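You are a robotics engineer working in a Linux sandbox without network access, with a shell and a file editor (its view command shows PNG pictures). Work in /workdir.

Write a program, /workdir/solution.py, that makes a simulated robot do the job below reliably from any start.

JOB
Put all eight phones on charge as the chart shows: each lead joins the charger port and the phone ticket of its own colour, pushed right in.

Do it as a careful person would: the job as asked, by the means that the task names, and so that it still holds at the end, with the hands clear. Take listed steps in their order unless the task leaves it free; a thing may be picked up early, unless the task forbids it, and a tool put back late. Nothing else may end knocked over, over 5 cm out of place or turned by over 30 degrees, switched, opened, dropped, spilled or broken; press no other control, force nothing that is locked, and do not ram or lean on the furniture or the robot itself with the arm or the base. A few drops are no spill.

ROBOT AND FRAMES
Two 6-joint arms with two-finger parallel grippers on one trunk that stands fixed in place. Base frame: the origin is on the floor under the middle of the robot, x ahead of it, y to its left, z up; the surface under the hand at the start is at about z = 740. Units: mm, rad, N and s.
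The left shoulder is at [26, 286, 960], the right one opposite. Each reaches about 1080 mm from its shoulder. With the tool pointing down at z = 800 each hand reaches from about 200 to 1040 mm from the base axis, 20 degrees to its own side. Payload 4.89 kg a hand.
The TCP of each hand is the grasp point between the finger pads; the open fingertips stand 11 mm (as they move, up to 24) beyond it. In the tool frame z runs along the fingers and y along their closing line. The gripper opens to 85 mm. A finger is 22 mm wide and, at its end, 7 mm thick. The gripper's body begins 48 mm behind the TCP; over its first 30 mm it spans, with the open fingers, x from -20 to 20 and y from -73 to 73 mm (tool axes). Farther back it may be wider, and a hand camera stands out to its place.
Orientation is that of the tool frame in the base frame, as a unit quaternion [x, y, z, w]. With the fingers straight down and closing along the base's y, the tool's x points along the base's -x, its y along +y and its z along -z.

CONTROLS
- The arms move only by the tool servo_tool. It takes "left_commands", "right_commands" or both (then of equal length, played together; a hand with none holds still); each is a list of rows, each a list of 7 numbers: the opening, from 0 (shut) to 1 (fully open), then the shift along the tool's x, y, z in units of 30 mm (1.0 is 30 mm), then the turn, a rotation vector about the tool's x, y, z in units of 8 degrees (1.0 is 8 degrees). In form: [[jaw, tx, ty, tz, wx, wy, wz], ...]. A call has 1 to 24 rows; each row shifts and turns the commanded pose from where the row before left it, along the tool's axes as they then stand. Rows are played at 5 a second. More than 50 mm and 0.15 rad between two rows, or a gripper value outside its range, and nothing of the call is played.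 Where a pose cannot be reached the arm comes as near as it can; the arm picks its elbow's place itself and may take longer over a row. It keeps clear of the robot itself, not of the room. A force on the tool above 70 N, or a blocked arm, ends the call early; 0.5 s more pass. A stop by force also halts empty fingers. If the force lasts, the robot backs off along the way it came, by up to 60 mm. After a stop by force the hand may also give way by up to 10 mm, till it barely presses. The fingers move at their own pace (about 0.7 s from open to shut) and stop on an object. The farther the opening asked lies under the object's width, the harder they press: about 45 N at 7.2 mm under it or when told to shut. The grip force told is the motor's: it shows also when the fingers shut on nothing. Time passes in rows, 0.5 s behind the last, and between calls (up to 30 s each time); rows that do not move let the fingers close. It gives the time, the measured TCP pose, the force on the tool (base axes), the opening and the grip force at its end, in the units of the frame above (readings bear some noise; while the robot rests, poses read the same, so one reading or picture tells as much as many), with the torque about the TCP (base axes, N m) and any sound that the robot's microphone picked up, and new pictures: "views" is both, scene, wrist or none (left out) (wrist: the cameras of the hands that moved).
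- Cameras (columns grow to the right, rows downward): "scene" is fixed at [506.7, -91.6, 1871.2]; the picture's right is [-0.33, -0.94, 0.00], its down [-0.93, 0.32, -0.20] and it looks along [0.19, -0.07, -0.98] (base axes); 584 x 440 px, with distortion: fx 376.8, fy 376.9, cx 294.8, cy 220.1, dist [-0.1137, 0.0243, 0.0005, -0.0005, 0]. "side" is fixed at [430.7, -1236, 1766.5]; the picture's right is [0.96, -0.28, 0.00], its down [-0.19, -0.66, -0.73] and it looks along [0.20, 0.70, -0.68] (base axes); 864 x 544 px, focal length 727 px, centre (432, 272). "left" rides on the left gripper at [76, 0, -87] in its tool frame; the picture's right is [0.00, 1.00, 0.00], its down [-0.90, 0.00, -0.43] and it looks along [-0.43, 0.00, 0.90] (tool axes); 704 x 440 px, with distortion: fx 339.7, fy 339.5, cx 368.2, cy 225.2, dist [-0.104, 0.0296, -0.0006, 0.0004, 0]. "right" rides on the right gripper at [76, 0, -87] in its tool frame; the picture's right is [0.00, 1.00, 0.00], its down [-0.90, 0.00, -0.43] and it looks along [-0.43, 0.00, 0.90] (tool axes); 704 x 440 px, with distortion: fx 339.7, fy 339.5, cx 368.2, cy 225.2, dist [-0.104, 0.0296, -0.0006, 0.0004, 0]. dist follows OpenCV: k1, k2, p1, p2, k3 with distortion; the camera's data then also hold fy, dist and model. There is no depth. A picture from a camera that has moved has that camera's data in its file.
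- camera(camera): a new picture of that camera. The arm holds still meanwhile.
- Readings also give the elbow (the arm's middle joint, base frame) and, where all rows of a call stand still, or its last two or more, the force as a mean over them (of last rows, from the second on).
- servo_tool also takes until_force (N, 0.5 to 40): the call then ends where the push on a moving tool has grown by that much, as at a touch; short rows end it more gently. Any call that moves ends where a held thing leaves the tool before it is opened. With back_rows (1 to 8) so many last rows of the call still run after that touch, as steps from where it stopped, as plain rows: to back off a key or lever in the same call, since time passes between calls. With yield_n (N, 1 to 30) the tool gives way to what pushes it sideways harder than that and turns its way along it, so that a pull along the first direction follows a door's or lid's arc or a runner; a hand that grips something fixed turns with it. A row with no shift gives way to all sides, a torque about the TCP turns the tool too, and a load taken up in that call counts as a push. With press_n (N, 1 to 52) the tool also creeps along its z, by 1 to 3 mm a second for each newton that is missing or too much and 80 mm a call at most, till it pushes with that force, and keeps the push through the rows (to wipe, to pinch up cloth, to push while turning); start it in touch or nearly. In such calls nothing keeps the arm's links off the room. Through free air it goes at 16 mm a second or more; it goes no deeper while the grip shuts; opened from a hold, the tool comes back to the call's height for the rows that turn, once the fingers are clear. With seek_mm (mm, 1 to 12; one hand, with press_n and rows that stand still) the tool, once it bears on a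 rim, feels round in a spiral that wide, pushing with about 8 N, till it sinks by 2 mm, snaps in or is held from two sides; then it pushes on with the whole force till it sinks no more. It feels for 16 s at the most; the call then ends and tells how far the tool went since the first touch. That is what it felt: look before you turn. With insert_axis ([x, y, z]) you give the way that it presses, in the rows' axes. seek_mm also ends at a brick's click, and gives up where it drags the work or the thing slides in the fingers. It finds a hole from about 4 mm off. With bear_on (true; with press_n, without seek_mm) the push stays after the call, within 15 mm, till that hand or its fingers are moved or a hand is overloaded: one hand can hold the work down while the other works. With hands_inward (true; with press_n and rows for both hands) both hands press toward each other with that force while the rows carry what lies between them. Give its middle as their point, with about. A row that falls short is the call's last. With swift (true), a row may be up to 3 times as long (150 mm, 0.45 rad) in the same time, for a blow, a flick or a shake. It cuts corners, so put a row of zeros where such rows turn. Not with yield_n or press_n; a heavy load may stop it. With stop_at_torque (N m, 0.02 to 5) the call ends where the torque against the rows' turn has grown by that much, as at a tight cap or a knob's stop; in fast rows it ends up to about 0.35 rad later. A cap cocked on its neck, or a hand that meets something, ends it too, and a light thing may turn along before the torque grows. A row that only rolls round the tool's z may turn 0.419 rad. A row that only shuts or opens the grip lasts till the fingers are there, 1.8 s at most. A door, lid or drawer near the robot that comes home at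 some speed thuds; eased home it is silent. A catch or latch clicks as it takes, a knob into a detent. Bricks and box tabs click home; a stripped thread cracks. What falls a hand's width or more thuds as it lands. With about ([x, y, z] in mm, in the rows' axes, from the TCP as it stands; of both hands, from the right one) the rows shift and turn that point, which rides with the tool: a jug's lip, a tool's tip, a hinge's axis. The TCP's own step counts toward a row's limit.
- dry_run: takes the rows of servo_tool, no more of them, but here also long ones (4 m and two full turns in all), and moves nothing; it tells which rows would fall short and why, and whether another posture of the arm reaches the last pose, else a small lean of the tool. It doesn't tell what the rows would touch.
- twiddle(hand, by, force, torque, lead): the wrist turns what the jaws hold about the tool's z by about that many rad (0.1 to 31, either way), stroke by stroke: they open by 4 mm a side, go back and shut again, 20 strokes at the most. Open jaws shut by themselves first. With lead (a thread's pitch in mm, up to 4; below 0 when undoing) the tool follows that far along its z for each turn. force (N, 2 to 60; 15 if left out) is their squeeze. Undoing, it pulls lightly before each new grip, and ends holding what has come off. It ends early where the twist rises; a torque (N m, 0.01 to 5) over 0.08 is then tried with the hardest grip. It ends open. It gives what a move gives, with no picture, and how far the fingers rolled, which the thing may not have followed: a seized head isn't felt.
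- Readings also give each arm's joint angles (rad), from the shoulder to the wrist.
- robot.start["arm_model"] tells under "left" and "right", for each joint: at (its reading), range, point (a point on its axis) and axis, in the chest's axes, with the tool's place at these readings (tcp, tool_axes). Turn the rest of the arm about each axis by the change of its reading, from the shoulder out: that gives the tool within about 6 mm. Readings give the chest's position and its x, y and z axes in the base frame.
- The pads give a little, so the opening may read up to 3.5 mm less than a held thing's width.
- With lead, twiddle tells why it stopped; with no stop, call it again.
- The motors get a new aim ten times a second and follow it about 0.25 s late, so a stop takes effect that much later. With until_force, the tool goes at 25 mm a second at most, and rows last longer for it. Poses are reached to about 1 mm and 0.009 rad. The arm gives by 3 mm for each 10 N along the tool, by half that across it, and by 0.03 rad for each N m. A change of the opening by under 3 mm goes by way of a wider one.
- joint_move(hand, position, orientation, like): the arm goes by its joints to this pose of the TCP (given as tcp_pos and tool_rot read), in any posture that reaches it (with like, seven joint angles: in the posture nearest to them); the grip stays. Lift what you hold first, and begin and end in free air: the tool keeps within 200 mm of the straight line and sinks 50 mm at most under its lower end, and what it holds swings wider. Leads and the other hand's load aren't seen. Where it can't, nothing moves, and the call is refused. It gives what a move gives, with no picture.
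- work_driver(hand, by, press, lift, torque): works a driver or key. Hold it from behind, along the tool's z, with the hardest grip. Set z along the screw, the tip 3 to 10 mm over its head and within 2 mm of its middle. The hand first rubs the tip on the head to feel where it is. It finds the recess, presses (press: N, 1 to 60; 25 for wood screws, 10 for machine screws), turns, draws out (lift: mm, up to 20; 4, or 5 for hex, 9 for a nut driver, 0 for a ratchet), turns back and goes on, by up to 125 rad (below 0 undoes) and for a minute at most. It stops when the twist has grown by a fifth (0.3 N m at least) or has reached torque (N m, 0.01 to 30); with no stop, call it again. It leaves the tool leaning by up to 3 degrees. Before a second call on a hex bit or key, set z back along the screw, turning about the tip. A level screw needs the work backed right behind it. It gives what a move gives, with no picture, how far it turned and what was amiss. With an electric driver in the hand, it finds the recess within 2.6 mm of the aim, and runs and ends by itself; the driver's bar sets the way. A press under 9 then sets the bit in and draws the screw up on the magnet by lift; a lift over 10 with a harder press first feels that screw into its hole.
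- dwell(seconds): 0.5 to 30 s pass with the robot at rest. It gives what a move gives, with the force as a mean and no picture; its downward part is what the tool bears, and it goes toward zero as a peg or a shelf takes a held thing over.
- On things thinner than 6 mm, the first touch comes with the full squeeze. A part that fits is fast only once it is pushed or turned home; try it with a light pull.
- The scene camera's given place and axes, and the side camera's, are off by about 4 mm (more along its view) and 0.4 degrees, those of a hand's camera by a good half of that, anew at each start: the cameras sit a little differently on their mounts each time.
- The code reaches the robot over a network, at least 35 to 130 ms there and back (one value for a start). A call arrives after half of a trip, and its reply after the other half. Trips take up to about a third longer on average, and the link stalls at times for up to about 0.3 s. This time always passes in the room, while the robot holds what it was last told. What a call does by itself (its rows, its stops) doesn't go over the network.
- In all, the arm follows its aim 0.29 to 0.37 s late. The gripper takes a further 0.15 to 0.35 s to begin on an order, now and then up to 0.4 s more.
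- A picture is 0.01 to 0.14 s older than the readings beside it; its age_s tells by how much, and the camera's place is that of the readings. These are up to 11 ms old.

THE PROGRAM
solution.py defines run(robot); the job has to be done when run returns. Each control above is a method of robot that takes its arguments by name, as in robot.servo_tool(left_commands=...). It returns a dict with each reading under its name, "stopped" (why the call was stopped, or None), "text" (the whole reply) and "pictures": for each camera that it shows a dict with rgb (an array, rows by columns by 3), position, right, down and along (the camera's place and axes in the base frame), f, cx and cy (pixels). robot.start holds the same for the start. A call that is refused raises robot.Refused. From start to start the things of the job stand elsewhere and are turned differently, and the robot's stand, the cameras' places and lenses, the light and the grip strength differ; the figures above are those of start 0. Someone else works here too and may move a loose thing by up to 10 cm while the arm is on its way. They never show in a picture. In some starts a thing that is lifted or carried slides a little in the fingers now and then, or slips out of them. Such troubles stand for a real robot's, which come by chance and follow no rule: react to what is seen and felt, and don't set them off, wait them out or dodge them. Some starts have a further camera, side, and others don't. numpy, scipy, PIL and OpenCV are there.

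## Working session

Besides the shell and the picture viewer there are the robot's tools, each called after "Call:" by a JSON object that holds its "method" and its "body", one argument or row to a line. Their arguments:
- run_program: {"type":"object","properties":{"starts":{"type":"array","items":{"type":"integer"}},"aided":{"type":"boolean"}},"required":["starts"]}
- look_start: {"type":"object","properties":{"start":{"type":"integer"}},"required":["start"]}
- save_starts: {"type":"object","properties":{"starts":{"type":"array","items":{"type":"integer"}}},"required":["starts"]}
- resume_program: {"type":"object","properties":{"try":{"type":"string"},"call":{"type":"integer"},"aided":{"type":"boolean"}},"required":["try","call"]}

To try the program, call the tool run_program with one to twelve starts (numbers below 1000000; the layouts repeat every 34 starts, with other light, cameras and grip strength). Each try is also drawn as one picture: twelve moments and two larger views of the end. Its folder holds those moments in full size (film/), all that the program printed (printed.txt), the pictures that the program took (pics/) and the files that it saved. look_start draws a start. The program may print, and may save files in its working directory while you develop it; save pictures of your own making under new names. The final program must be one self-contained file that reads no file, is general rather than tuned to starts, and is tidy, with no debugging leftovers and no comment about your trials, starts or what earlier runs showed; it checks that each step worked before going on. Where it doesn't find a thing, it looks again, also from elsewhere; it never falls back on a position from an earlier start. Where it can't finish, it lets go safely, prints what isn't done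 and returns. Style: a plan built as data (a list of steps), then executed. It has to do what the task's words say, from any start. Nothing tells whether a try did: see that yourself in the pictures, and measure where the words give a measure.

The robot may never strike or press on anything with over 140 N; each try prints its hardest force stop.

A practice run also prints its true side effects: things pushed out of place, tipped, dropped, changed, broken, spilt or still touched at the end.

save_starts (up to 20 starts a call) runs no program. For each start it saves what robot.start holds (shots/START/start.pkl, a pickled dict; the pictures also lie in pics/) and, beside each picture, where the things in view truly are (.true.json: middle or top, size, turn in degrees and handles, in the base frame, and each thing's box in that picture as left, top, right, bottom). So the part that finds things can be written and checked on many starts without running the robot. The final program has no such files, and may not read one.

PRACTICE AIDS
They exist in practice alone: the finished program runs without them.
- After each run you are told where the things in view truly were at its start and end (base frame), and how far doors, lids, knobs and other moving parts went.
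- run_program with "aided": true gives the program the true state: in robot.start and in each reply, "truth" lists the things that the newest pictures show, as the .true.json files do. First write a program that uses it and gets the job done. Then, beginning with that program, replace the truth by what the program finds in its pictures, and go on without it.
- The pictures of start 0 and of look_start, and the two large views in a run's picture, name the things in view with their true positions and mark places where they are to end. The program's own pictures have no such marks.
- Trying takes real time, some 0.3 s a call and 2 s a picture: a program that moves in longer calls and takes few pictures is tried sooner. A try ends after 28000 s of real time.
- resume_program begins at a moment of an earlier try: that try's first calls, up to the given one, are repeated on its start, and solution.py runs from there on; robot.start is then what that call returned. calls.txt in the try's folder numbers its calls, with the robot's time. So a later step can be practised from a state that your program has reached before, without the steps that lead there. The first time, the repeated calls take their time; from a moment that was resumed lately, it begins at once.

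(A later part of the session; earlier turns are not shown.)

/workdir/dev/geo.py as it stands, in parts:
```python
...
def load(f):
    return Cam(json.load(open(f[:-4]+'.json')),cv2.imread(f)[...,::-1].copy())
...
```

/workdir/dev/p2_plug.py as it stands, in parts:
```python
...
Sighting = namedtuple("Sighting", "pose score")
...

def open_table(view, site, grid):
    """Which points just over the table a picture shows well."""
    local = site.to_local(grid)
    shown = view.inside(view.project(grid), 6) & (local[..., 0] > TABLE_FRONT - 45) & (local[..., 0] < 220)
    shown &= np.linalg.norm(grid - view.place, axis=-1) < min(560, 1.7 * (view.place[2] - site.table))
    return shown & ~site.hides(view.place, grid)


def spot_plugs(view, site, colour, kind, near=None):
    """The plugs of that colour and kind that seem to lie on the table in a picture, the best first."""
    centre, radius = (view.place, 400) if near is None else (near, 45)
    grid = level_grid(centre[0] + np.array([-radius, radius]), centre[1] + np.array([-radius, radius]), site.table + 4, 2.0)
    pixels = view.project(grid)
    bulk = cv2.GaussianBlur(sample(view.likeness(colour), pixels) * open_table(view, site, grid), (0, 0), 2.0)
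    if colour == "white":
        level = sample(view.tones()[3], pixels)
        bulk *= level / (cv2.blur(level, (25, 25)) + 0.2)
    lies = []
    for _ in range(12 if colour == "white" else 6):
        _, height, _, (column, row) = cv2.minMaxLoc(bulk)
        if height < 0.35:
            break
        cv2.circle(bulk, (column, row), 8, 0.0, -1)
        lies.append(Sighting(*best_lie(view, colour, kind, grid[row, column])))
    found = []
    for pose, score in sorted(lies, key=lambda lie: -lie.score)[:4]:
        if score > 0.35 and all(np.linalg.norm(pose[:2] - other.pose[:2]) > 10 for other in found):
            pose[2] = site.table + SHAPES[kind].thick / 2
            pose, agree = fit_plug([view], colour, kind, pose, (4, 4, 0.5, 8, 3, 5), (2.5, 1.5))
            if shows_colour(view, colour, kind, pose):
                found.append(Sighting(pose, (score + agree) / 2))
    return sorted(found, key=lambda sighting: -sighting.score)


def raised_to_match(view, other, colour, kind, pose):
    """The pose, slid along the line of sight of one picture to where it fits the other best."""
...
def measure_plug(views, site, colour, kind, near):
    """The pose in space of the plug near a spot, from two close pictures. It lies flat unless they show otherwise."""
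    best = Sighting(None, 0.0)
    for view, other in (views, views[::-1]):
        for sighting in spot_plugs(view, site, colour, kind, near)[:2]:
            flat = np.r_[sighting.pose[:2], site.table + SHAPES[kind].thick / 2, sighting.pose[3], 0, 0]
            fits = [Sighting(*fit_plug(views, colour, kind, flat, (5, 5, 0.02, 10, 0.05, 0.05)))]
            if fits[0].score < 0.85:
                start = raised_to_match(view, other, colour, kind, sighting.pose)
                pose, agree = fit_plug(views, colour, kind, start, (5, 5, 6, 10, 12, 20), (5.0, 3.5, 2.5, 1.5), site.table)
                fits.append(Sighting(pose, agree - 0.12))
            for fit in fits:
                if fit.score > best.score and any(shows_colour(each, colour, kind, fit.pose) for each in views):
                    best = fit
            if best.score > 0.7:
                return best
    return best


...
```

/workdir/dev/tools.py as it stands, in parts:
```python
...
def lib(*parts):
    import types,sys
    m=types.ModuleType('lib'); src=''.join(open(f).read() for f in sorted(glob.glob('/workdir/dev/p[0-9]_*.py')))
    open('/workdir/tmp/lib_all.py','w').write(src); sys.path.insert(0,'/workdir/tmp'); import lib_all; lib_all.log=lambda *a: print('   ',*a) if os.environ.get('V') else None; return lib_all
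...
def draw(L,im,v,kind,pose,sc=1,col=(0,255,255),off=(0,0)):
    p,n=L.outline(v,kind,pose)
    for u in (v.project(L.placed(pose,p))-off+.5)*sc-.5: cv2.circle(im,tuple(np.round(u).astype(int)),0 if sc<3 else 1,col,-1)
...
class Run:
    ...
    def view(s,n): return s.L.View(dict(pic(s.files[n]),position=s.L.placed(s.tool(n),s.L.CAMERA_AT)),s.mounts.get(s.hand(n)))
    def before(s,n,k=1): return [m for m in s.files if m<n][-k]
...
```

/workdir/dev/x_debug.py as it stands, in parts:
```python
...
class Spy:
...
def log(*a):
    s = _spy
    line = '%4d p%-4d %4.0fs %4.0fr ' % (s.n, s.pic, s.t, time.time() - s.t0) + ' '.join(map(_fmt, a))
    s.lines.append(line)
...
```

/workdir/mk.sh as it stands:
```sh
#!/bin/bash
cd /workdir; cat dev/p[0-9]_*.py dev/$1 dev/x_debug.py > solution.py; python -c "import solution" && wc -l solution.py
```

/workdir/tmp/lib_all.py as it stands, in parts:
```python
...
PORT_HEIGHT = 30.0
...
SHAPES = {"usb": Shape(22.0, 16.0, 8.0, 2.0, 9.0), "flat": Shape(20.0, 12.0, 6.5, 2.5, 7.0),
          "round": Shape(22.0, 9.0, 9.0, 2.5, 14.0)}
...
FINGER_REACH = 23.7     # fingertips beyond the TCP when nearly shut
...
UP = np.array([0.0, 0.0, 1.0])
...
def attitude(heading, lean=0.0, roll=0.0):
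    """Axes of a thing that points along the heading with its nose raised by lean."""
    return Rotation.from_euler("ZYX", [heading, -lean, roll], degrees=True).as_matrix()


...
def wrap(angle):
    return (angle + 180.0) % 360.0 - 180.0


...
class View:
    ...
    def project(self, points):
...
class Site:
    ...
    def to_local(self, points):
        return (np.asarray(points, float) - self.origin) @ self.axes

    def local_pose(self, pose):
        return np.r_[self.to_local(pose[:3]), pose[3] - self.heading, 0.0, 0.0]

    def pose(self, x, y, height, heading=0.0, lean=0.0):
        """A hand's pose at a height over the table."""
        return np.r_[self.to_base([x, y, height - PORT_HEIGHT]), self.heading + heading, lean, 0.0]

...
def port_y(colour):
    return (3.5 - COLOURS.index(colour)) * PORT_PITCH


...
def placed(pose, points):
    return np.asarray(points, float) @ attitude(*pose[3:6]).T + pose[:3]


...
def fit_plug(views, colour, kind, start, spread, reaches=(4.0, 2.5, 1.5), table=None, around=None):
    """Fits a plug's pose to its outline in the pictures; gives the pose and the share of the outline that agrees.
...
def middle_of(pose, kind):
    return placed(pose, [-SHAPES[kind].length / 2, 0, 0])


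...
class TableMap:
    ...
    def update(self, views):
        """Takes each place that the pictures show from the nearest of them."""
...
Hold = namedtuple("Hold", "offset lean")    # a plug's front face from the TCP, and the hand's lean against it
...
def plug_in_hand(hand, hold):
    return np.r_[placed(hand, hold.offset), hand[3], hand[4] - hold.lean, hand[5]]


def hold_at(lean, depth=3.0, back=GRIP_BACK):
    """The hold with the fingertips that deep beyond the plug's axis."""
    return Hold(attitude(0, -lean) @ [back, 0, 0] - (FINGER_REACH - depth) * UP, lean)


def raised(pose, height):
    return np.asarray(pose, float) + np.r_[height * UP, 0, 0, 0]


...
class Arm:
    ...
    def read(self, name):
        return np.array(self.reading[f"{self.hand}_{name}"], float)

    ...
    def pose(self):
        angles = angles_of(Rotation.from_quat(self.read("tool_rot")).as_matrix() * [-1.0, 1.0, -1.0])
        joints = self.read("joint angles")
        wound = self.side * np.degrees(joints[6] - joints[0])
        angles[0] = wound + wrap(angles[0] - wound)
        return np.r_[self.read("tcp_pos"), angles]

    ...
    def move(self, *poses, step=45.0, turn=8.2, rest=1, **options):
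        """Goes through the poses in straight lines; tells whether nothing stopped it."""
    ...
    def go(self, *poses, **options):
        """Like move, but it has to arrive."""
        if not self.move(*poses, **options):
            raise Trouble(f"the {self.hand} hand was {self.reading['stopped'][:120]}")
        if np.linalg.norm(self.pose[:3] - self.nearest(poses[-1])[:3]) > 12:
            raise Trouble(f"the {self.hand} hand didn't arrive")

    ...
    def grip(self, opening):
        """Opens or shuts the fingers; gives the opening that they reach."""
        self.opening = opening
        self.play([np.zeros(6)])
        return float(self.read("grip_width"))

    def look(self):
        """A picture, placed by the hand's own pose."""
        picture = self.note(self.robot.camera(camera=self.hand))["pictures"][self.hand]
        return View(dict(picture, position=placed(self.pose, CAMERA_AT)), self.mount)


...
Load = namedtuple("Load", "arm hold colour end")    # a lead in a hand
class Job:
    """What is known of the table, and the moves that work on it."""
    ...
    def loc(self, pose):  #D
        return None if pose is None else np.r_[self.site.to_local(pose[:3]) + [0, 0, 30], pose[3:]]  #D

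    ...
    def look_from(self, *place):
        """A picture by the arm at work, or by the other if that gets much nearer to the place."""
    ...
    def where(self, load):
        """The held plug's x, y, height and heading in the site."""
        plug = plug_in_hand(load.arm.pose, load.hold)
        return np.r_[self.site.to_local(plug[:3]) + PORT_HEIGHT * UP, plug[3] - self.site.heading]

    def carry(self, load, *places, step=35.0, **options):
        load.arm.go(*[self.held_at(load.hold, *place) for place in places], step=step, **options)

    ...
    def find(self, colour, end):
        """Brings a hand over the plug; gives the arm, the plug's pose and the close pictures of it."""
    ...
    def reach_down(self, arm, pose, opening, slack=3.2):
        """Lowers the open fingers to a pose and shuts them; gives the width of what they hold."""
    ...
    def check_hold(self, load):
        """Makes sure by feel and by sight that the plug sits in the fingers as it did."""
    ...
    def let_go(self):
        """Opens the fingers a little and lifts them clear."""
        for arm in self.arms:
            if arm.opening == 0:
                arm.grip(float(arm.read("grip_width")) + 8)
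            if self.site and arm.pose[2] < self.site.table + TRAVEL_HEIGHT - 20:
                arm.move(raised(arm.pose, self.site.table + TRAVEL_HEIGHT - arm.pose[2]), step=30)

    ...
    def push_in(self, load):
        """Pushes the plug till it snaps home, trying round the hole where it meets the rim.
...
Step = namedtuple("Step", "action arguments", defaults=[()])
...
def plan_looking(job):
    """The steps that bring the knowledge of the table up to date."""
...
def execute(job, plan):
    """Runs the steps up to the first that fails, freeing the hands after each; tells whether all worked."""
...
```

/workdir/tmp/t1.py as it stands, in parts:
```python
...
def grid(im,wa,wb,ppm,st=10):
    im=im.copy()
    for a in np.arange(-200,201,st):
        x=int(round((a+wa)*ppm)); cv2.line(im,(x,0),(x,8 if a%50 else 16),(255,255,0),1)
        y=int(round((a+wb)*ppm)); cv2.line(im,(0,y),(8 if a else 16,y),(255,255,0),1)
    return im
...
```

View /workdir/runs/015_start1/film.png

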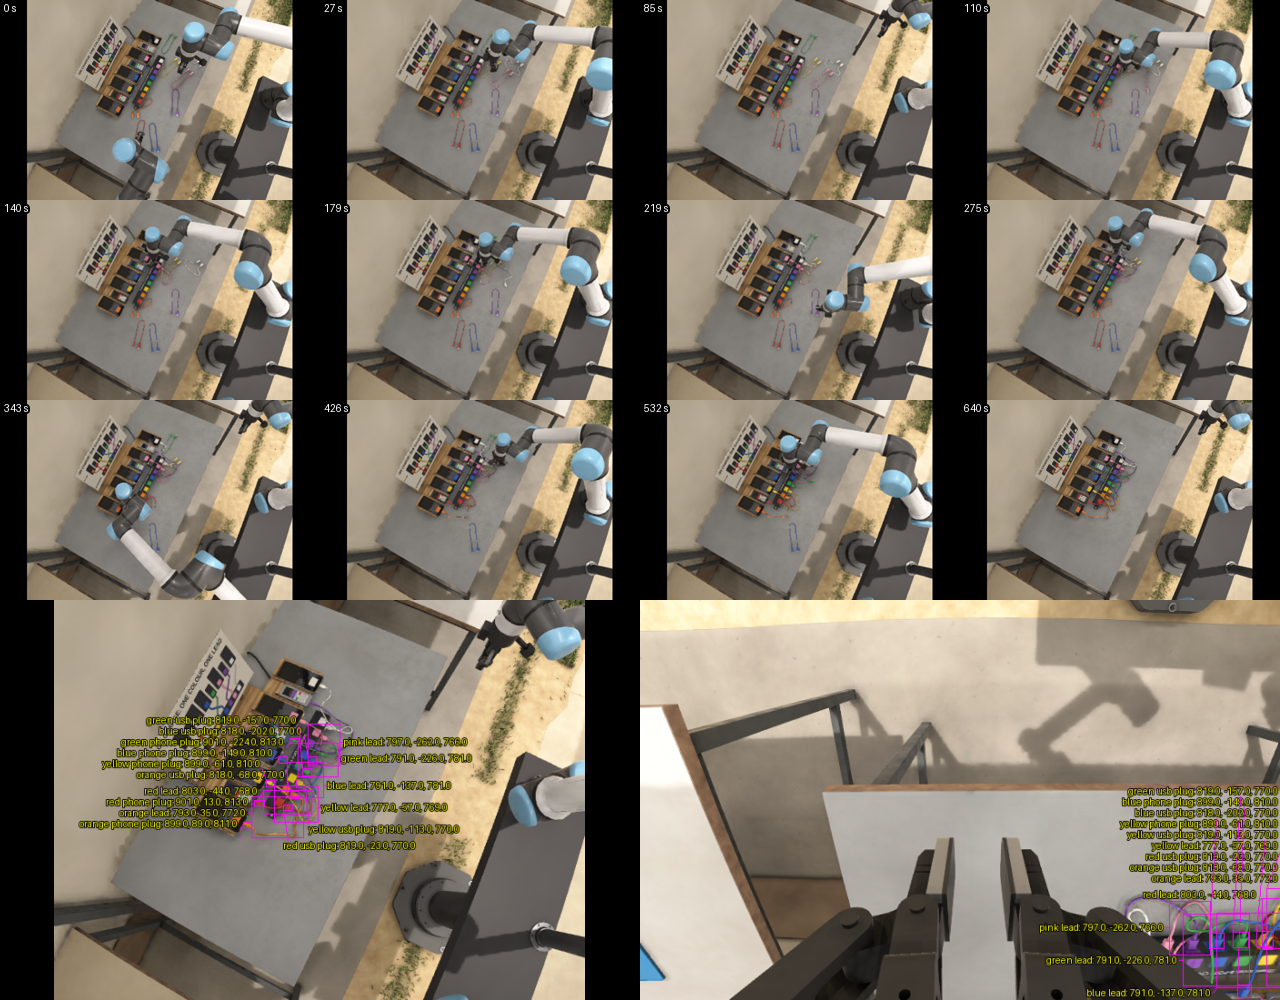

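View /workdir/tmp/a.png

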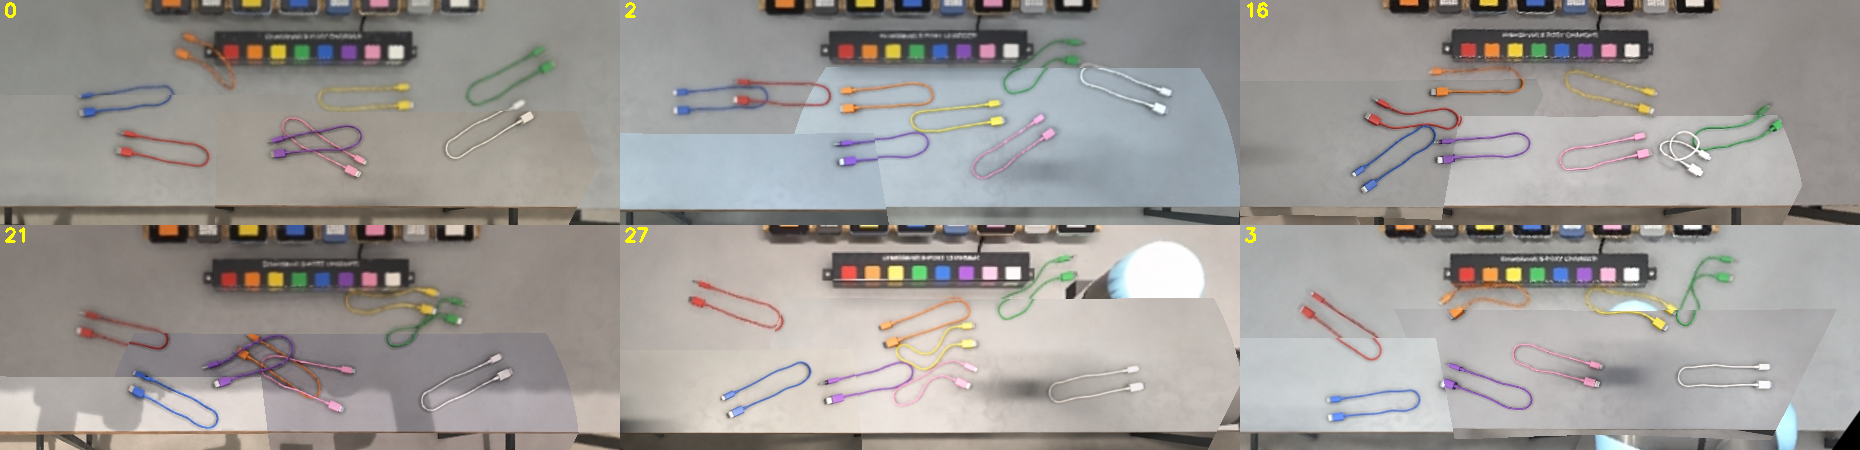

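```bash
cd /workdir; python tmp/tr.py 015/16 | head -90
```

```text
##### runs/015_start16
ok: p0:loca p0:meas p18:surv p31:pin-cha p48:pin-pho p65:whi-cha
p84 == plug_in white phone
p93 sight right [-8 -80 3 -90 0 1] 0.60 -> None 0.00
p97 sight right [-15 -91 3 -112 0 1] 0.57 -> None 0.00
p103 sight right [-99 -186 3 -33 0 0] 0.59 -> [-99 -187 3 -34 0 0] 0.40
p105 TROUBLE the plug wasn't found
ok: p105:surv
p118 == land_again white
p118 width 16.10 
p118 HEARD pop
p127 landing [-243 -157] 10.96 side 1.00 aside 0.00
p130 hold [0 0 0] [0 -1 0] 0.48
      push 0.18S
p133 == plug_in white phone
p142 sight right [63 -200 3 -2 0 0] 0.64 -> None 0.00
p146 sight right [-29 -42 3 46 0 0] 0.51 -> None 0.00
p152 sight right [-166 -202 3 -73 0 0] 0.56 -> [-175 -204 3 -91 0 0] 0.34
p154 TROUBLE the plug wasn't found
ok: p154:insp p168:surv
p181 == land_again white
p181 width 16.10 
p181 HEARD pop
p190 landing [-186 -1] 23.27 side 1.00 aside 0.00
p193 hold [0 0 -1] [0 6 0] 0.70
      push -0.43S
p196 == plug_in white phone
p205 sight right [-199 -104 3 -135 0 0] 0.62 -> [-203 -103 3 -138 0 0] 0.43
p209 sight right [-37 -114 3 -40 0 0] 0.52 -> [-61 -121 3 -18 0 0] 0.36
p217 sight right [-43 -130 3 -14 0 0] 0.66 -> [-82 -80 3 147 0 0] 0.27
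p217 TROUBLE the plug wasn't found
ok: p217:insp p231:surv
p244 == land_again white
p244 width 15.80 
p244 HEARD pop
p253 landing [-220 -260] 29.17 side 1.00 aside 0.00
p256 hold [1 0 0] [0 0 0] 0.52
      push -0.08S
p259 == plug_in white phone
p268 sight right [25 -414 3 -81 0 0] 0.48 -> None 0.00
p273 sight right [-34 -141 3 168 0 0] 0.48 -> None 0.00
p281 sight right [-110 -264 3 -55 0 0] 0.58 -> [-110 -261 6 -51 2 69] 0.75
p281 TROUBLE the plug stands askew
ok: p281:insp p295:surv
p308 == land_again white
p308 width 16.20 
p308 HEARD pop
p317 landing [-234 -94] 59.99 side 1.00 aside 0.00
p320 hold [1 0 0] [0 2 0] 0.47
      push -0.43S
p323 == plug_in white phone
p332 sight right [-62 -74 3 -27 0 0] 0.51 -> [-106 -85 3 -1 0 0] 0.17
p336 sight right [11 -249 3 -81 0 0] 0.50 -> None 0.00
p342 sight right [-199 -164 3 -96 0 0] 0.56 -> [-206 -165 3 -105 0 0] 0.39
p344 TROUBLE the plug wasn't found
ok: p344:insp p358:surv p371:red-cha
p387 == plug_in red phone
p399 sight left [-165 25 4 -106 0 0] 0.95 -> [-166 24 4 -105 -12 4] 0.85
p399 grip [-160 40 26 -105 0 0] 16.50 60.58
p399 width 8.80 
p404 hold [0 0 1] [0 1 0] 0.57
      push 14.03 14.24 13.72 13.92 14.12 1.03 0.79
p407 TROUBLE the plug didn't click
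ok: p407:surv
p440 == press_home red phone
p440 width 0.10 
p440 TROUBLE the plug has left its socket
ok: p440:surv
p459 == plug_in red phone
p466 sight right [90 185 4 40 0 2] 0.79 -> [65 186 56 39 2 -1] 0.49
p472 sight right [86 197 4 42 0 0] 0.73 -> [66 186 54 39 -1 -8] 0.61
p472 TROUBLE there is no room to grip the plug
ok: p472:surv
p485 == land_again red
p485 width 16.20 
p485 HEARD pop
p493 landing [-242 69] 48.35 side -1.00 aside 0.00
p496 hold [1 0 -1] [0 -1 0] 0.73
      push -0.07S
ok: p499:red-pho p516:ora-cha p535:ora-pho p552:yel-cha p572:yel-pho p590:pur-cha p609:pur-pho p626:gre-cha p645:gre-pho p662:blu-cha p681:blu-pho
p698 == land_again white
p698 width 16.10 
p698 HEARD pop
p709 landing [-156 -343] 30.96 side 1.00 aside 0.00
p712 hold [0 0 0] [0 -1 0] 0.48
      push -1.02S
p715 == plug_in white phone
p724 sight right [90 -189 3 81 0 0] 0.48 -> [61 -173 3 -167 0 0] 0.21
p728 sight right [90 -495 3 -81 0 0] 0.48 -> None 0.00
p736 sight right [87 22 3 80 0 0] 0.59 -> [67 61 3 81 0 0] 0.29
```

```bash
cd /workdir; python tmp/tr.py 015/0 | head -80; head -5 runs/015_start0/calls.txt; tail -3 runs/015_start0/log.txt
```

```text
##### runs/015_start0
ok: p0:loca p0:meas p18:surv
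p30 == plug_in orange charger
p34 sight right [27 265 4 65 0 0] 0.95 -> [26 265 4 67 0 0] 0.92
p34 TROUBLE there is no room to grip the plug
ok: p34:surv p46:whi-cha p62:whi-pho p79:red-cha p98:red-pho
p115 == plug_in orange charger
p122 sight right [27 264 4 65 0 0] 0.95 -> [4 246 4 77 -11 0] 0.78
p122 TROUBLE there is no room to grip the plug
ok: p122:surv p134:pur-cha p150:pur-pho p167:pin-cha p187:pin-pho p204:gre-cha p223:gre-pho p240:blu-cha p259:blu-pho
p276 == plug_in orange charger
p283 sight right [4 245 4 82 0 0] 0.91 -> [4 246 4 77 -14 -5] 0.80
p283 TROUBLE there is no room to grip the plug
ok: p283:surv p295:free-ora p301:ora-cha
p329 == plug_in orange phone
p339 sight left [-203 -5 3 -146 0 0] 0.69 -> [-203 -6 9 -141 10 57] 0.56
p339 TROUBLE the plug stands askew
ok: p339:surv
p352 == land_again orange
p352 width 16.00 
p352 HEARD pop
p360 landing [-243 112] 10.96 side -1.00 aside 0.00
p363 hold [1 0 -2] [0 2 0] 0.72
      push -0.51S
p366 == plug_in orange phone
p376 sight left [-242 95 3 -175 0 0] 0.62 -> [-243 92 10 -169 12 56] 0.47
p380 sight left [0 114 3 0 0 0] 0.47 -> None 0.00
p385 TROUBLE the plug wasn't found
ok: p385:insp p397:surv p409:pres-red-pho
p409 == land_again orange
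p409 width 15.80 
p409 HEARD pop
p423 landing [-171 -59] 12.99 side -1.00 aside 0.00
p426 hold [0 0 0] [0 -1 0] 0.82
      push 0.35 -0.10S
p429 == plug_in orange phone
p440 sight left [-147 -28 3 -116 0 0] 0.61 -> [-151 -28 6 -121 1 -70] 0.74
p440 TROUBLE the plug stands askew
ok: p440:insp p453:surv
p465 == plug_in yellow charger
p469 sight right [-78 -194 4 -86 0 0] 0.72 -> [-77 -196 4 -85 0 0] 0.71
p469 grip [-79 -179 24 -85 0 0] 24.50 73.61
p469 width 13.70 
p469 TROUBLE the fingers shut to 13 mm
ok: p469:surv
p486 == free_lead yellow
p492 pinch right [-45 -179 24 -168 0 0] 22.01 cost 177.89 70.43 110
p492 TROUBLE something is in the fingers' way
ok: p492:surv
p508 == plug_in yellow charger
p512 sight right [-76 -194 4 -84 0 0] 0.75 -> [-76 -196 4 -84 0 0] 0.71
p512 grip [-76 -176 24 -84 0 0] 23.50 46.79
p512 width 15.60 
p512 HEARD pop
p518 landing [-171 239] 8.57 side 1.00 aside 0.00
p521 hold [0 0 0] [0 -1 0] 0.70
      push 2.01 0.14S
ok: p524:yel-pho
p542 == land_again orange
p542 width 16.00 
p542 HEARD pop
p553 landing [-220 215] 20.96 side -1.00 aside -9.00
p556 hold [0 0 0] [0 2 0] 0.64
      push -1.81S
p559 == plug_in orange phone
p570 sight left [-239 174 3 166 0 0] 0.62 -> [-240 174 5 168 0 61] 0.55
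p570 TROUBLE the plug stands askew
ok: p570:insp
p584 == press_home purple charger
p584 width 0.00 
p584 TROUBLE the plug has left its socket
p584 == press_home purple phone
p584 width 0.20 
p584 TROUBLE the plug has left its socket
ok: p584:surv p606:pur-cha
p622 == plug_in purple phone
p631 sight right [-140 -249 4 82 0 -1] 0.79 -> [-140 -248 5 80 -7 -18] 0.67
p631 grip [-143 -265 25 80 0 0] 19.00 0.17
p631 width 8.50 
p636 hold [1 0 0] [0 1 0] 0.54
1 4.3 s servo_tool
2 6.5 s servo_tool
3 6.6 s camera
4 8.7 s servo_tool
5 8.7 s camera
 769 p769  1429s 3082r inspect white usb -2.29 0.61 0.98
 769 p769  1429s 3082r inspect purple usb 0.19 0.79 1.00
 771 p771  1434s 3086r == park
```

```bash
cd /workdir; cat > tmp/e9.py <<'E'
import sys; sys.path.insert(0,'/workdir/dev')
from tools import *
L=lib(); globals().update(vars(L))
cases=[('015_start16',103,'white',(-99,-187,-34)),('015_start16',152,'white',(-166,-202,-73)),('015_start16',205,'white',(-203,-103,-138)),('015_start16',281,'white',(-110,-261,-51)),('015_start16',342,'white',(-206,-165,-105)),
('015_start0',339,'orange',(-203,-6,-141)),('015_start0',376,'orange',(-243,92,-169)),('015_start0',440,'orange',(-151,-28,-121)),('015_start0',570,'orange',(-240,174,168))]
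ims=[]
for r,n,c,(x,y,h) in cases:
    R=Run(r,L); vs=[R.view(R.before(n)),R.view(n)]; s=R.site
    out=[]
    for roll in (0,45,70,90,110,135):
        p=s.pose(x,y,6,h); p[5]=roll
        p,a=fit_plug(vs,c,'flat',p,(5,5,4,10,10,8),(5,3.5,2.5,1.5),s.table); out.append((a,p))
    print(r,n,' | '.join('%.2f r%.0f l%.0f z%.1f'%(a,p[5],p[4],p[2]-s.table) for a,p in out))
    a,p=max(out,key=lambda o:o[0]); row=[]
    for v in vs:
        u=v.project(middle_of(p,'flat')).astype(int)-45; u=np.clip(u,0,v.size-90); im=cv2.resize(v.rgb[u[1]:u[1]+90,u[0]:u[0]+90,::-1].astype(np.uint8),None,fx=3,fy=3,interpolation=cv2.INTER_CUBIC)
        draw(L,im,v,'flat',p,3,(255,0,0),u); ims.append(im)
cv2.imwrite('tmp/a.png',np.vstack([np.hstack(ims[i:i+6]) for i in range(0,18,6)]))
E
python tmp/e9.py
```

```text
015_start16 103 0.38 r-2 l6 z5.4 | 0.43 r54 l0 z5.9 | 0.76 r89 l6 z8.1 | 0.96 r92 l7 z8.5 | 0.71 r96 l7 z8.6 | 0.54 r114 l-0 z5.9
015_start16 152 0.38 r3 l5 z5.2 | 0.40 r45 l6 z7.5 | 0.85 r82 l6 z8.1 | 0.84 r87 l9 z9.2 | 0.75 r106 l-1 z6.0 | 0.75 r112 l2 z6.6
015_start16 205 0.47 r4 l3 z4.7 | 0.68 r67 l-0 z5.9 | 0.96 r90 l2 z6.6 | 0.97 r92 l2 z6.6 | 0.98 r99 l3 z6.9 | 0.87 r104 l-0 z6.0
015_start16 281 0.42 r4 l-4 z3.5 | 0.86 r70 l3 z7.0 | 0.86 r81 l7 z8.4 | 0.88 r84 l7 z8.6 | 0.75 r99 l6 z8.1 | 0.55 r109 l0 z6.1
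015_start16 342 0.41 r-3 l-6 z3.4 | 0.81 r69 l1 z6.3 | 0.83 r83 l7 z8.7 | 0.84 r86 l9 z9.3 | 0.78 r99 l7 z8.7 | 0.66 r114 l-0 z6.0
015_start0 339 0.47 r3 l2 z4.3 | 0.66 r55 l8 z8.4 | 0.71 r77 l7 z8.3 | 0.76 r90 l4 z7.3 | 0.85 r104 l1 z6.4 | 0.67 r114 l1 z6.3
015_start0 376 0.43 r1 l4 z4.8 | 0.57 r55 l9 z8.9 | 0.62 r73 l4 z7.5 | 0.80 r91 l4 z7.3 | 0.95 r105 l2 z6.8 | 0.91 r108 l1 z6.5
015_start0 440 0.48 r1 l-3 z3.4 | 0.69 r69 l-0 z6.0 | 0.82 r77 l1 z6.3 | 0.80 r92 l2 z6.8 | 0.81 r106 l0 z6.0 | 0.83 r113 l0 z6.0
015_start0 570 0.43 r3 l-5 z3.5 | 0.70 r59 l-0 z5.8 | 0.65 r68 l2 z6.8 | 0.86 r90 l5 z7.8 | 0.91 r105 l4 z7.2 | 0.81 r111 l2 z6.7
```

View /workdir/tmp/a.png

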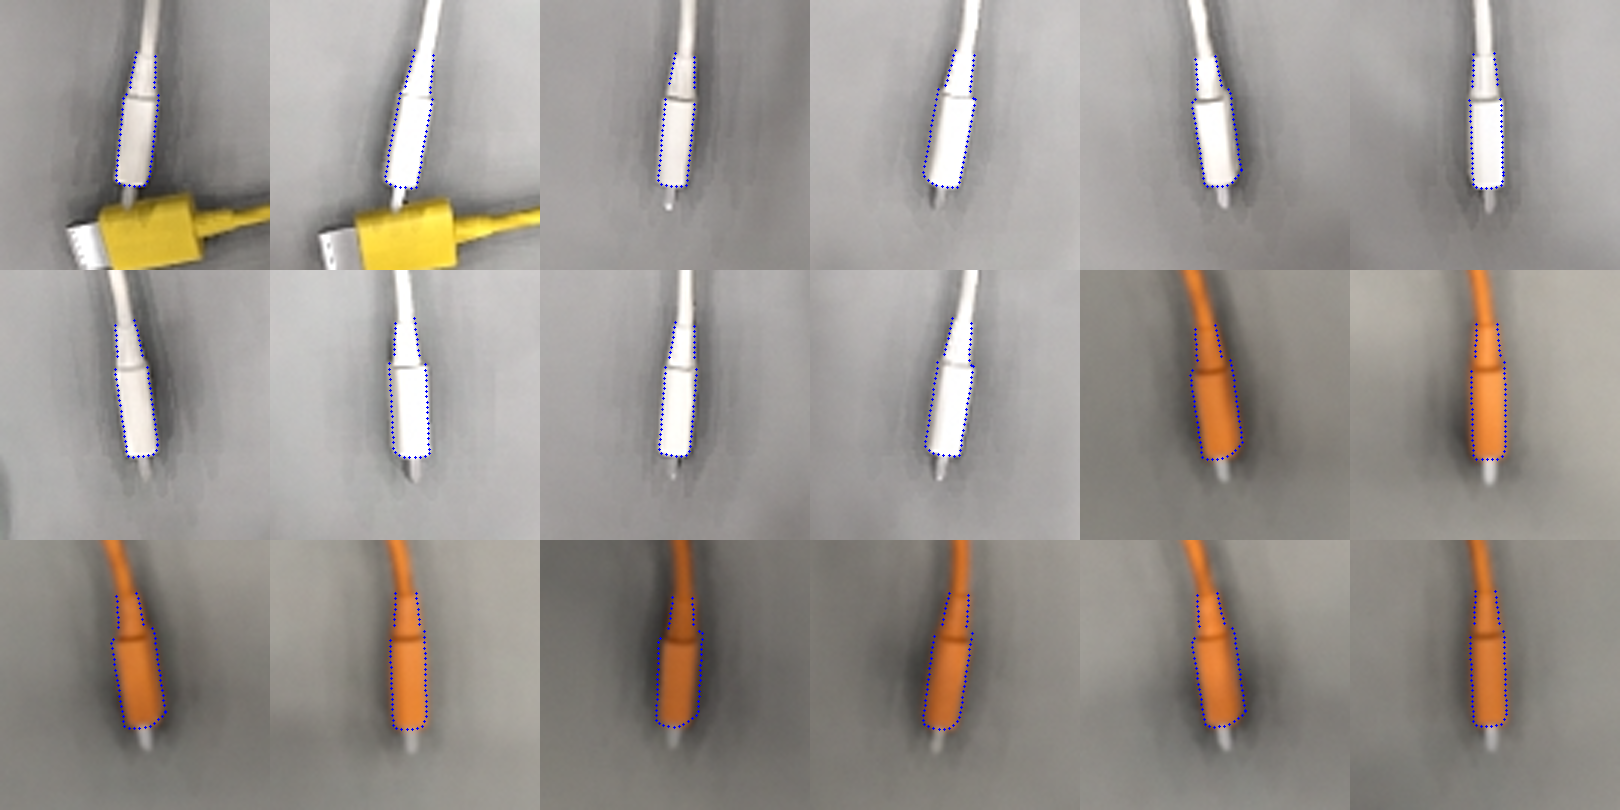

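```bash
cd /workdir; mkdir -p old/dev_v3; cp dev/*.py old/dev_v3/; python - <<'E'
import re
p='dev/p2_plug.py'; s=open(p).read()
s=s.replace('''            pose[2] = site.table + SHAPES[kind].thick / 2
            pose, agree = fit_plug([view], colour, kind, pose, (4, 4, 0.5, 8, 3, 5), (2.5, 1.5))
''','''            fits = []
            for start in resting_poses(site, kind, pose):
                if not fits or fits[0].score < 0.7:
                    fits.append(Sighting(*fit_plug([view], colour, kind, start, (4, 4, 0.5, 8, 3, 5), (2.5, 1.5))))
            pose, agree = max(fits, key=lambda fit: fit.score - 0.1 * on_edge(fit.pose))
''')
s=s.replace('''def open_table(view''','''def resting_poses(site, kind, pose):
    """A plug at that place and heading as it lies flat and, unless it is round, as it stands on its edge."""
    shape = SHAPES[kind]
    return [np.r_[pose[:2], site.table + height / 2, pose[3], 0, roll]
            for height, roll in ((shape.thick, 0), (shape.width, 90))[:1 if kind == "round" else 2]]


def on_edge(pose):
    return abs(wrap(2 * pose[5])) > 100


def open_table(view''')
s=s.replace('''            flat = np.r_[sighting.pose[:2], site.table + SHAPES[kind].thick / 2, sighting.pose[3], 0, 0]
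            fits = [Sighting(*fit_plug(views, colour, kind, flat, (5, 5, 0.02, 10, 0.05, 0.05)))]
            if fits[0].score < 0.85:
                start = raised_to_match(view, other, colour, kind, sighting.pose)
                pose, agree = fit_plug(views, colour, kind, start, (5, 5, 6, 10, 12, 20), (5.0, 3.5, 2.5, 1.5), site.table)
                fits.append(Sighting(pose, agree - 0.12))
''','''            starts = resting_poses(site, kind, sighting.pose)
            fits = [Sighting(*fit_plug(views, colour, kind, starts[0], (5, 5, 0.02, 10, 0.05, 0.05)))]
            for start in starts if fits[0].score < 0.85 else ():
                start = raised_to_match(view, other, colour, kind, start)
                pose, agree = fit_plug(views, colour, kind, start, (5, 5, 6, 10, 12, 20), (5.0, 3.5, 2.5, 1.5), site.table)
                fits.append(Sighting(pose, agree - 0.12))
''')
open(p,'w').write(s)
E
cat > tmp/e10.py <<'E'
import sys; sys.path.insert(0,'/workdir/dev')
from tools import *
L=lib(); globals().update(vars(L))
cases=[('015_start16',103,'white',(-99,-187,-34)),('015_start16',152,'white',(-166,-202,-73)),('015_start16',205,'white',(-203,-103,-138)),('015_start16',281,'white',(-110,-261,-51)),('015_start16',342,'white',(-206,-165,-105)),
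('015_start0',339,'orange',(-203,-6,-141)),('015_start0',376,'orange',(-243,92,-169)),('015_start0',440,'orange',(-151,-28,-121)),('015_start0',570,'orange',(-240,174,168))]
np.set_printoptions(precision=1,suppress=True)
for r,n,c,(x,y,h) in cases:
    R=Run(r,L); vs=[R.view(R.before(n)),R.view(n)]; s=R.site
    w=R.view(R.before(n,2)); print(r,n,[(s.to_local(f.pose[:3]).round().tolist(),f.pose[3:].round().tolist(),round(f.score,2)) for f in spot_plugs(w,s,c,'flat')][:2])
    p,a=measure_plug(vs,s,c,'flat',middle_of(s.pose(x,y,6,h),'flat')); print('    ',s.to_local(p[:3]),p[3:],round(a,2))
E
python tmp/e10.py; python - <<'E'
import pickle
for s in (0,16,1):
    d=pickle.load(open(f'/workdir/shots/{s}/start.pkl','rb')); print(s,d['left_tcp_pos'],d['pictures']['left']['f'],d['pictures']['scene']['position'])
E
```

```text
015_start16 103 [([18.0, -157.0, -27.0], [3.0, -0.0, 0.0], np.float64(0.6)), ([-99.0, -186.0, -27.0], [-34.0, 0.0, 0.0], np.float64(0.59))]
     [-103.1 -189.   -20.5] [-42.6  10.1  92.5] 0.67
015_start16 152 [([18.0, -163.0, -27.0], [-7.0, -0.0, -0.0], np.float64(0.59)), ([-167.0, -202.0, -27.0], [-74.0, -0.0, 0.0], np.float64(0.56))]
     [-171.4 -202.3  -20.2] [-82.8  11.1  85.7] 0.72
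015_start16 205 [([-42.0, -58.0, -26.0], [62.0, -0.0, 89.0], np.float64(0.54)), ([-37.0, -115.0, -27.0], [-40.0, -0.0, 0.0], np.float64(0.52))]
     [-199.5 -104.5  -22.9] [-131.1    3.1   92. ] 0.85
015_start16 281 [([18.0, -163.0, -27.0], [-8.0, 0.0, 0.0], np.float64(0.62)), ([-110.0, -265.0, -27.0], [-55.0, -0.0, 0.0], np.float64(0.58))]
     [-110.4 -261.2  -20.6] [-49.9   9.7  83.6] 0.74
015_start16 342 [([18.0, -161.0, -27.0], [0.0, -0.0, 0.0], np.float64(0.68)), ([-201.0, -164.0, -29.0], [-98.0, -0.0, 90.0], np.float64(0.65))]
     [-204.5 -163.7  -20.5] [-103.9    9.8   85.7] 0.71
015_start0 339 [([-203.0, -7.0, -23.0], [-142.0, -0.0, 88.0], np.float64(0.87)), ([11.0, 128.0, -27.0], [12.0, 0.0, 0.0], np.float64(0.64))]
     [-203.5   -6.   -22.5] [-143.     4.6   90. ] 0.67
015_start0 376 [([-244.0, 93.0, -23.0], [-171.0, -0.0, 86.0], np.float64(0.84)), ([18.0, 110.0, -27.0], [-2.0, -0.0, 0.0], np.float64(0.39))]
     [-244.1   93.7  -22.8] [-171.3    3.3   91.1] 0.72
015_start0 440 [([-148.0, -27.0, -28.0], [-120.0, -0.0, 89.0], np.float64(0.82)), ([15.0, 126.0, -27.0], [-1.0, -0.0, -0.0], np.float64(0.45))]
     [-151.   -28.5  -24. ] [-121.8    0.   -70.8] 0.69
015_start0 570 [([-241.0, 172.0, -24.0], [172.0, -0.0, 87.0], np.float64(0.82)), ([-4.0, 105.0, -27.0], [151.0, -0.0, -0.0], np.float64(0.72))]
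     [-241.1  173.5  -22.5] [170.6   4.5  89.3] 0.75
0 [537.0, 161.0, 1096.2] 339.7 [ 506.7  -91.6 1871.2]
16 [658.1, 321.9, 1025.9] 339.7 [ 615.7  -59.1 1886.7]
1 [700.0, 215.1, 1006.7] 339.7 [ 607.3  129.1 1845.8]
```

```bash
cd /workdir; cat > dev/x_edge.py <<'E'


def about_axis(plug_point, pose, roll):
    """The hand pose rolled to that angle about the line through a point along the heading."""
    off = (plug_point - pose[:3]) @ attitude(*pose[3:])
    ang = np.r_[pose[3:5], roll]
    return np.r_[plug_point - attitude(*ang) @ off, ang]

def rolled_move(arm, point, roll, lift=0.0, **o):
    p = arm.pose; n = max(1, int(abs(roll - p[5]) / 8) + 1)
    return arm.move(*[raised(about_axis(point, p, p[5] + (roll - p[5]) * (i + 1) / n), lift * (i + 1) / n) for i in range(n)], **o)

def edge_grip(job, colour, end, back=12.0):
    arm, plug, views = job.find(colour, end)
    log('EDGE', job.loc(plug))
    if not on_edge(plug): return None, plug, None
    kind = job.sockets[colour, end].kind
    axis = placed(plug, [-back, 0, 0])
    pose = np.r_[axis[:2], job.site.table + SHAPES[kind].width / 2 - 2.5 + FINGER_REACH, plug[3], 0, 0]
    w = job.reach_down(arm, pose, SHAPES[kind].thick + 10)
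    arm.look()
    return arm, plug, axis

def topple(job, colour, end, sign, twist=0):
    arm, plug, axis = edge_grip(job, colour, end)
    if arm is None: return True
    if twist:
        arm.go(raised(arm.pose, 110)); a = axis + 110 * UP
        rolled_move(arm, a, sign * twist); log('twisted', arm.pose, arm.reading['stopped']); arm.look(); job.robot.dwell(seconds=8)
        rolled_move(arm, a, sign * 46); arm.move(raised(arm.pose, -100), step=25)
    else:
        arm.go(raised(arm.pose, 12)); rolled_move(arm, axis + 12 * UP, sign * 46)
    arm.move(raised(arm.pose, -14), step=2, until_force=3); log('touch', job.loc(arm.pose), arm.read('contact_force'))
    arm.move(raised(arm.pose, 4)); arm.look()
    arm.grip(16); arm.look()
    p = arm.pose; arm.move(np.r_[placed(p, [0, 0, 30]), p[3:]]); arm.look()
    p = arm.pose; arm.move(np.r_[p[:3] + 70 * UP, p[3], 0, 0])
    return False

def handover(job, colour, end):
    left, right = sorted(job.arms, key=lambda a: a.hand)
    socket = job.sockets[colour, end]
    keep = job.arm_to_take; job.arm_to_take = lambda *a: left
    arm, plug, axis = edge_grip(job, colour, end, back=-11.5)
    job.arm_to_take = keep
    if arm is None: return
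    load = Load(arm, Hold((plug[:3] - arm.pose[:3]) @ attitude(*arm.pose[3:]) * [1, 0, 1], 0.0), colour, end)
    pick = job.where(load); py = port_y(colour)
    job.carry(load, (*pick[:2], 110, pick[3]), (-110, py + 70 * np.sign(pick[3]), 180, 0.3 * pick[3]), (-70, py + 30, 170, 0)); arm.look()
    face = plug_in_hand(arm.pose, load.hold)[:3]
    rolled_move(arm, face, -45); log('left', arm.pose, arm.reading['stopped']); arm.look()
    p = arm.pose; ang = np.r_[p[3], 0, p[5] + 90]; hold = hold_at(0, 3.0)
    goal = np.r_[face - attitude(*ang) @ hold.offset, ang]
    right.opening = 24
    far = np.r_[placed(goal, [0, 0, 90]), ang]
    right.go(np.r_[far[:3] + [0, -60, 30], ang[0], 0, 20], far); v = right.look()
    ok = right.move(np.r_[placed(goal, [0, 0, 30]), ang], step=20); log('near', right.pose - goal, right.reading['stopped']); right.look()
    ok = right.move(goal, step=6, until_force=6); log('there', right.pose - goal, right.reading['stopped'], right.reading['text'][:300]); right.look(); left.look()
    log('width', right.grip(0), right.read('contact_force'), left.read('contact_force'))
    left.grip(14); p = left.pose; left.move(np.r_[placed(p, [20, 0, 80]), p[3:]], step=25); log('away', left.reading['stopped']); left.go(left.rest)
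    rolled_move(right, face, 0)
    job.arms.sort(key=lambda each: each is not right)
    load = Load(right, hold, colour, end); job.check_hold(load)
    x, y, z = socket.place + [-SHAPES[socket.kind].tip, 0, PORT_HEIGHT]
    job.carry(load, (x - 30, y, 130), (x - 10, y, z + 15)); job.push_in(load)

def flip(job, colour):
    u = job.site.local_pose(job.sighted[colour, 'charger'].pose); h = attitude(u[3])[:, 0]
    cells = job.map.grid[job.map.leads[colour] > 0.6]; cells = cells[np.linalg.norm(cells[:, :2] - u[:2], axis=1) < 230]
    d = (cells - u[:3]) @ h; apex = cells[d < d.min() + 3].mean(0)
    arm = min(job.arms, key=lambda a: a.hand != 'left')
    pose = job.site.pose(*apex[:2], FINGER_REACH + 0.6, wrap(2 * (u[3] + 90)) / 2)
    job.reach_down(arm, pose, 22, 4.0)
    arm.go(raised(pose, 260), rest=6); H = job.site.axes @ h
    arm.go(raised(pose, 185) + np.r_[10 * H, 0, 0, 0], raised(pose, 110) + np.r_[100 * H, 0, 0, 0], raised(pose, 6) + np.r_[170 * H, 0, 0, 0], step=25)
    job.let_go(); job.sighted.clear(); job.sides.clear(); job.expected[colour, 'charger'] = pose[:3]

def run(robot):
    robot = Spy(robot); job = Job(robot)
    sp = robot.start['pictures']['scene']['position']; lp = robot.start['left_tcp_pos']
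    first = min(np.linalg.norm(np.subtract(sp, q)) for q in ([506.7, -91.6, 1871.2], [615.7, -59.1, 1886.7])) < 0.5
    execute(job, plan_looking(job))
    x = job.site.origin[0]; log('key', sp, lp, first)
    layout = min(((0, KEY0), (16, KEY16), (1, KEY1)), key=lambda k: np.linalg.norm(job.site.origin[:2] - k[1]))[0]
    if layout == 1:
        execute(job, [Step(flip, ('blue',)), Step(Job.survey_leads), Step(Job.plug_in, ('blue', 'charger'))])
        job.look_from(-100, 0, 250); return
    colour = 'white' if layout == 16 else 'orange'
    if layout == 0:
        execute(job, [Step(Job.plug_in, (colour, 'charger'))]); execute(job, [Step(Job.free_lead, (colour,))])
    execute(job, [Step(Job.plug_in, (colour, 'charger'))])
    if first:
        for sign, twist in ((1, 0), (-1, 0), (1, 85), (-1, 85), (1, 0)):
            log('== topple', sign, twist)
            try:
                if topple(job, colour, 'phone', sign, twist): break
            except Trouble as t:
                log('TROUBLE', t); job.let_go()
    else:
        execute(job, [Step(handover, (colour, 'phone'))])
    job.look_from(-100, port_y(colour), 250)
E
python - <<'E'
import pickle
ch=pickle.load(open('/workdir/tmp/chargers.pkl','rb'))
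open('/workdir/dev/x_edge.py','a').write(''.join(f'KEY{s} = {[round(float(v)) for v in ch[s][:2]]}\n' for s in (0,16,1)))
E
tail -3 dev/x_edge.py; ./mk.sh x_edge.py
```

```text
KEY0 = [775, -232]
KEY16 = [825, -178]
KEY1 = [825, -180]
1655 solution.py
```

```bash
cd /workdir; python - <<'E'
p='dev/x_edge.py'; s=open(p).read()
s=s.replace("min(((0, KEY0), (16, KEY16), (1, KEY1)), key=lambda k: np.linalg.norm(job.site.origin[:2] - k[1]))[0]","1 if abs(sp[1] - 129.1) < .2 else min(((0, KEY0), (16, KEY16)), key=lambda k: np.linalg.norm(job.site.origin[:2] - k[1]))[0]")
open(p,'w').write(s)
E
./mk.sh x_edge.py
```

```text
1655 solution.py
```

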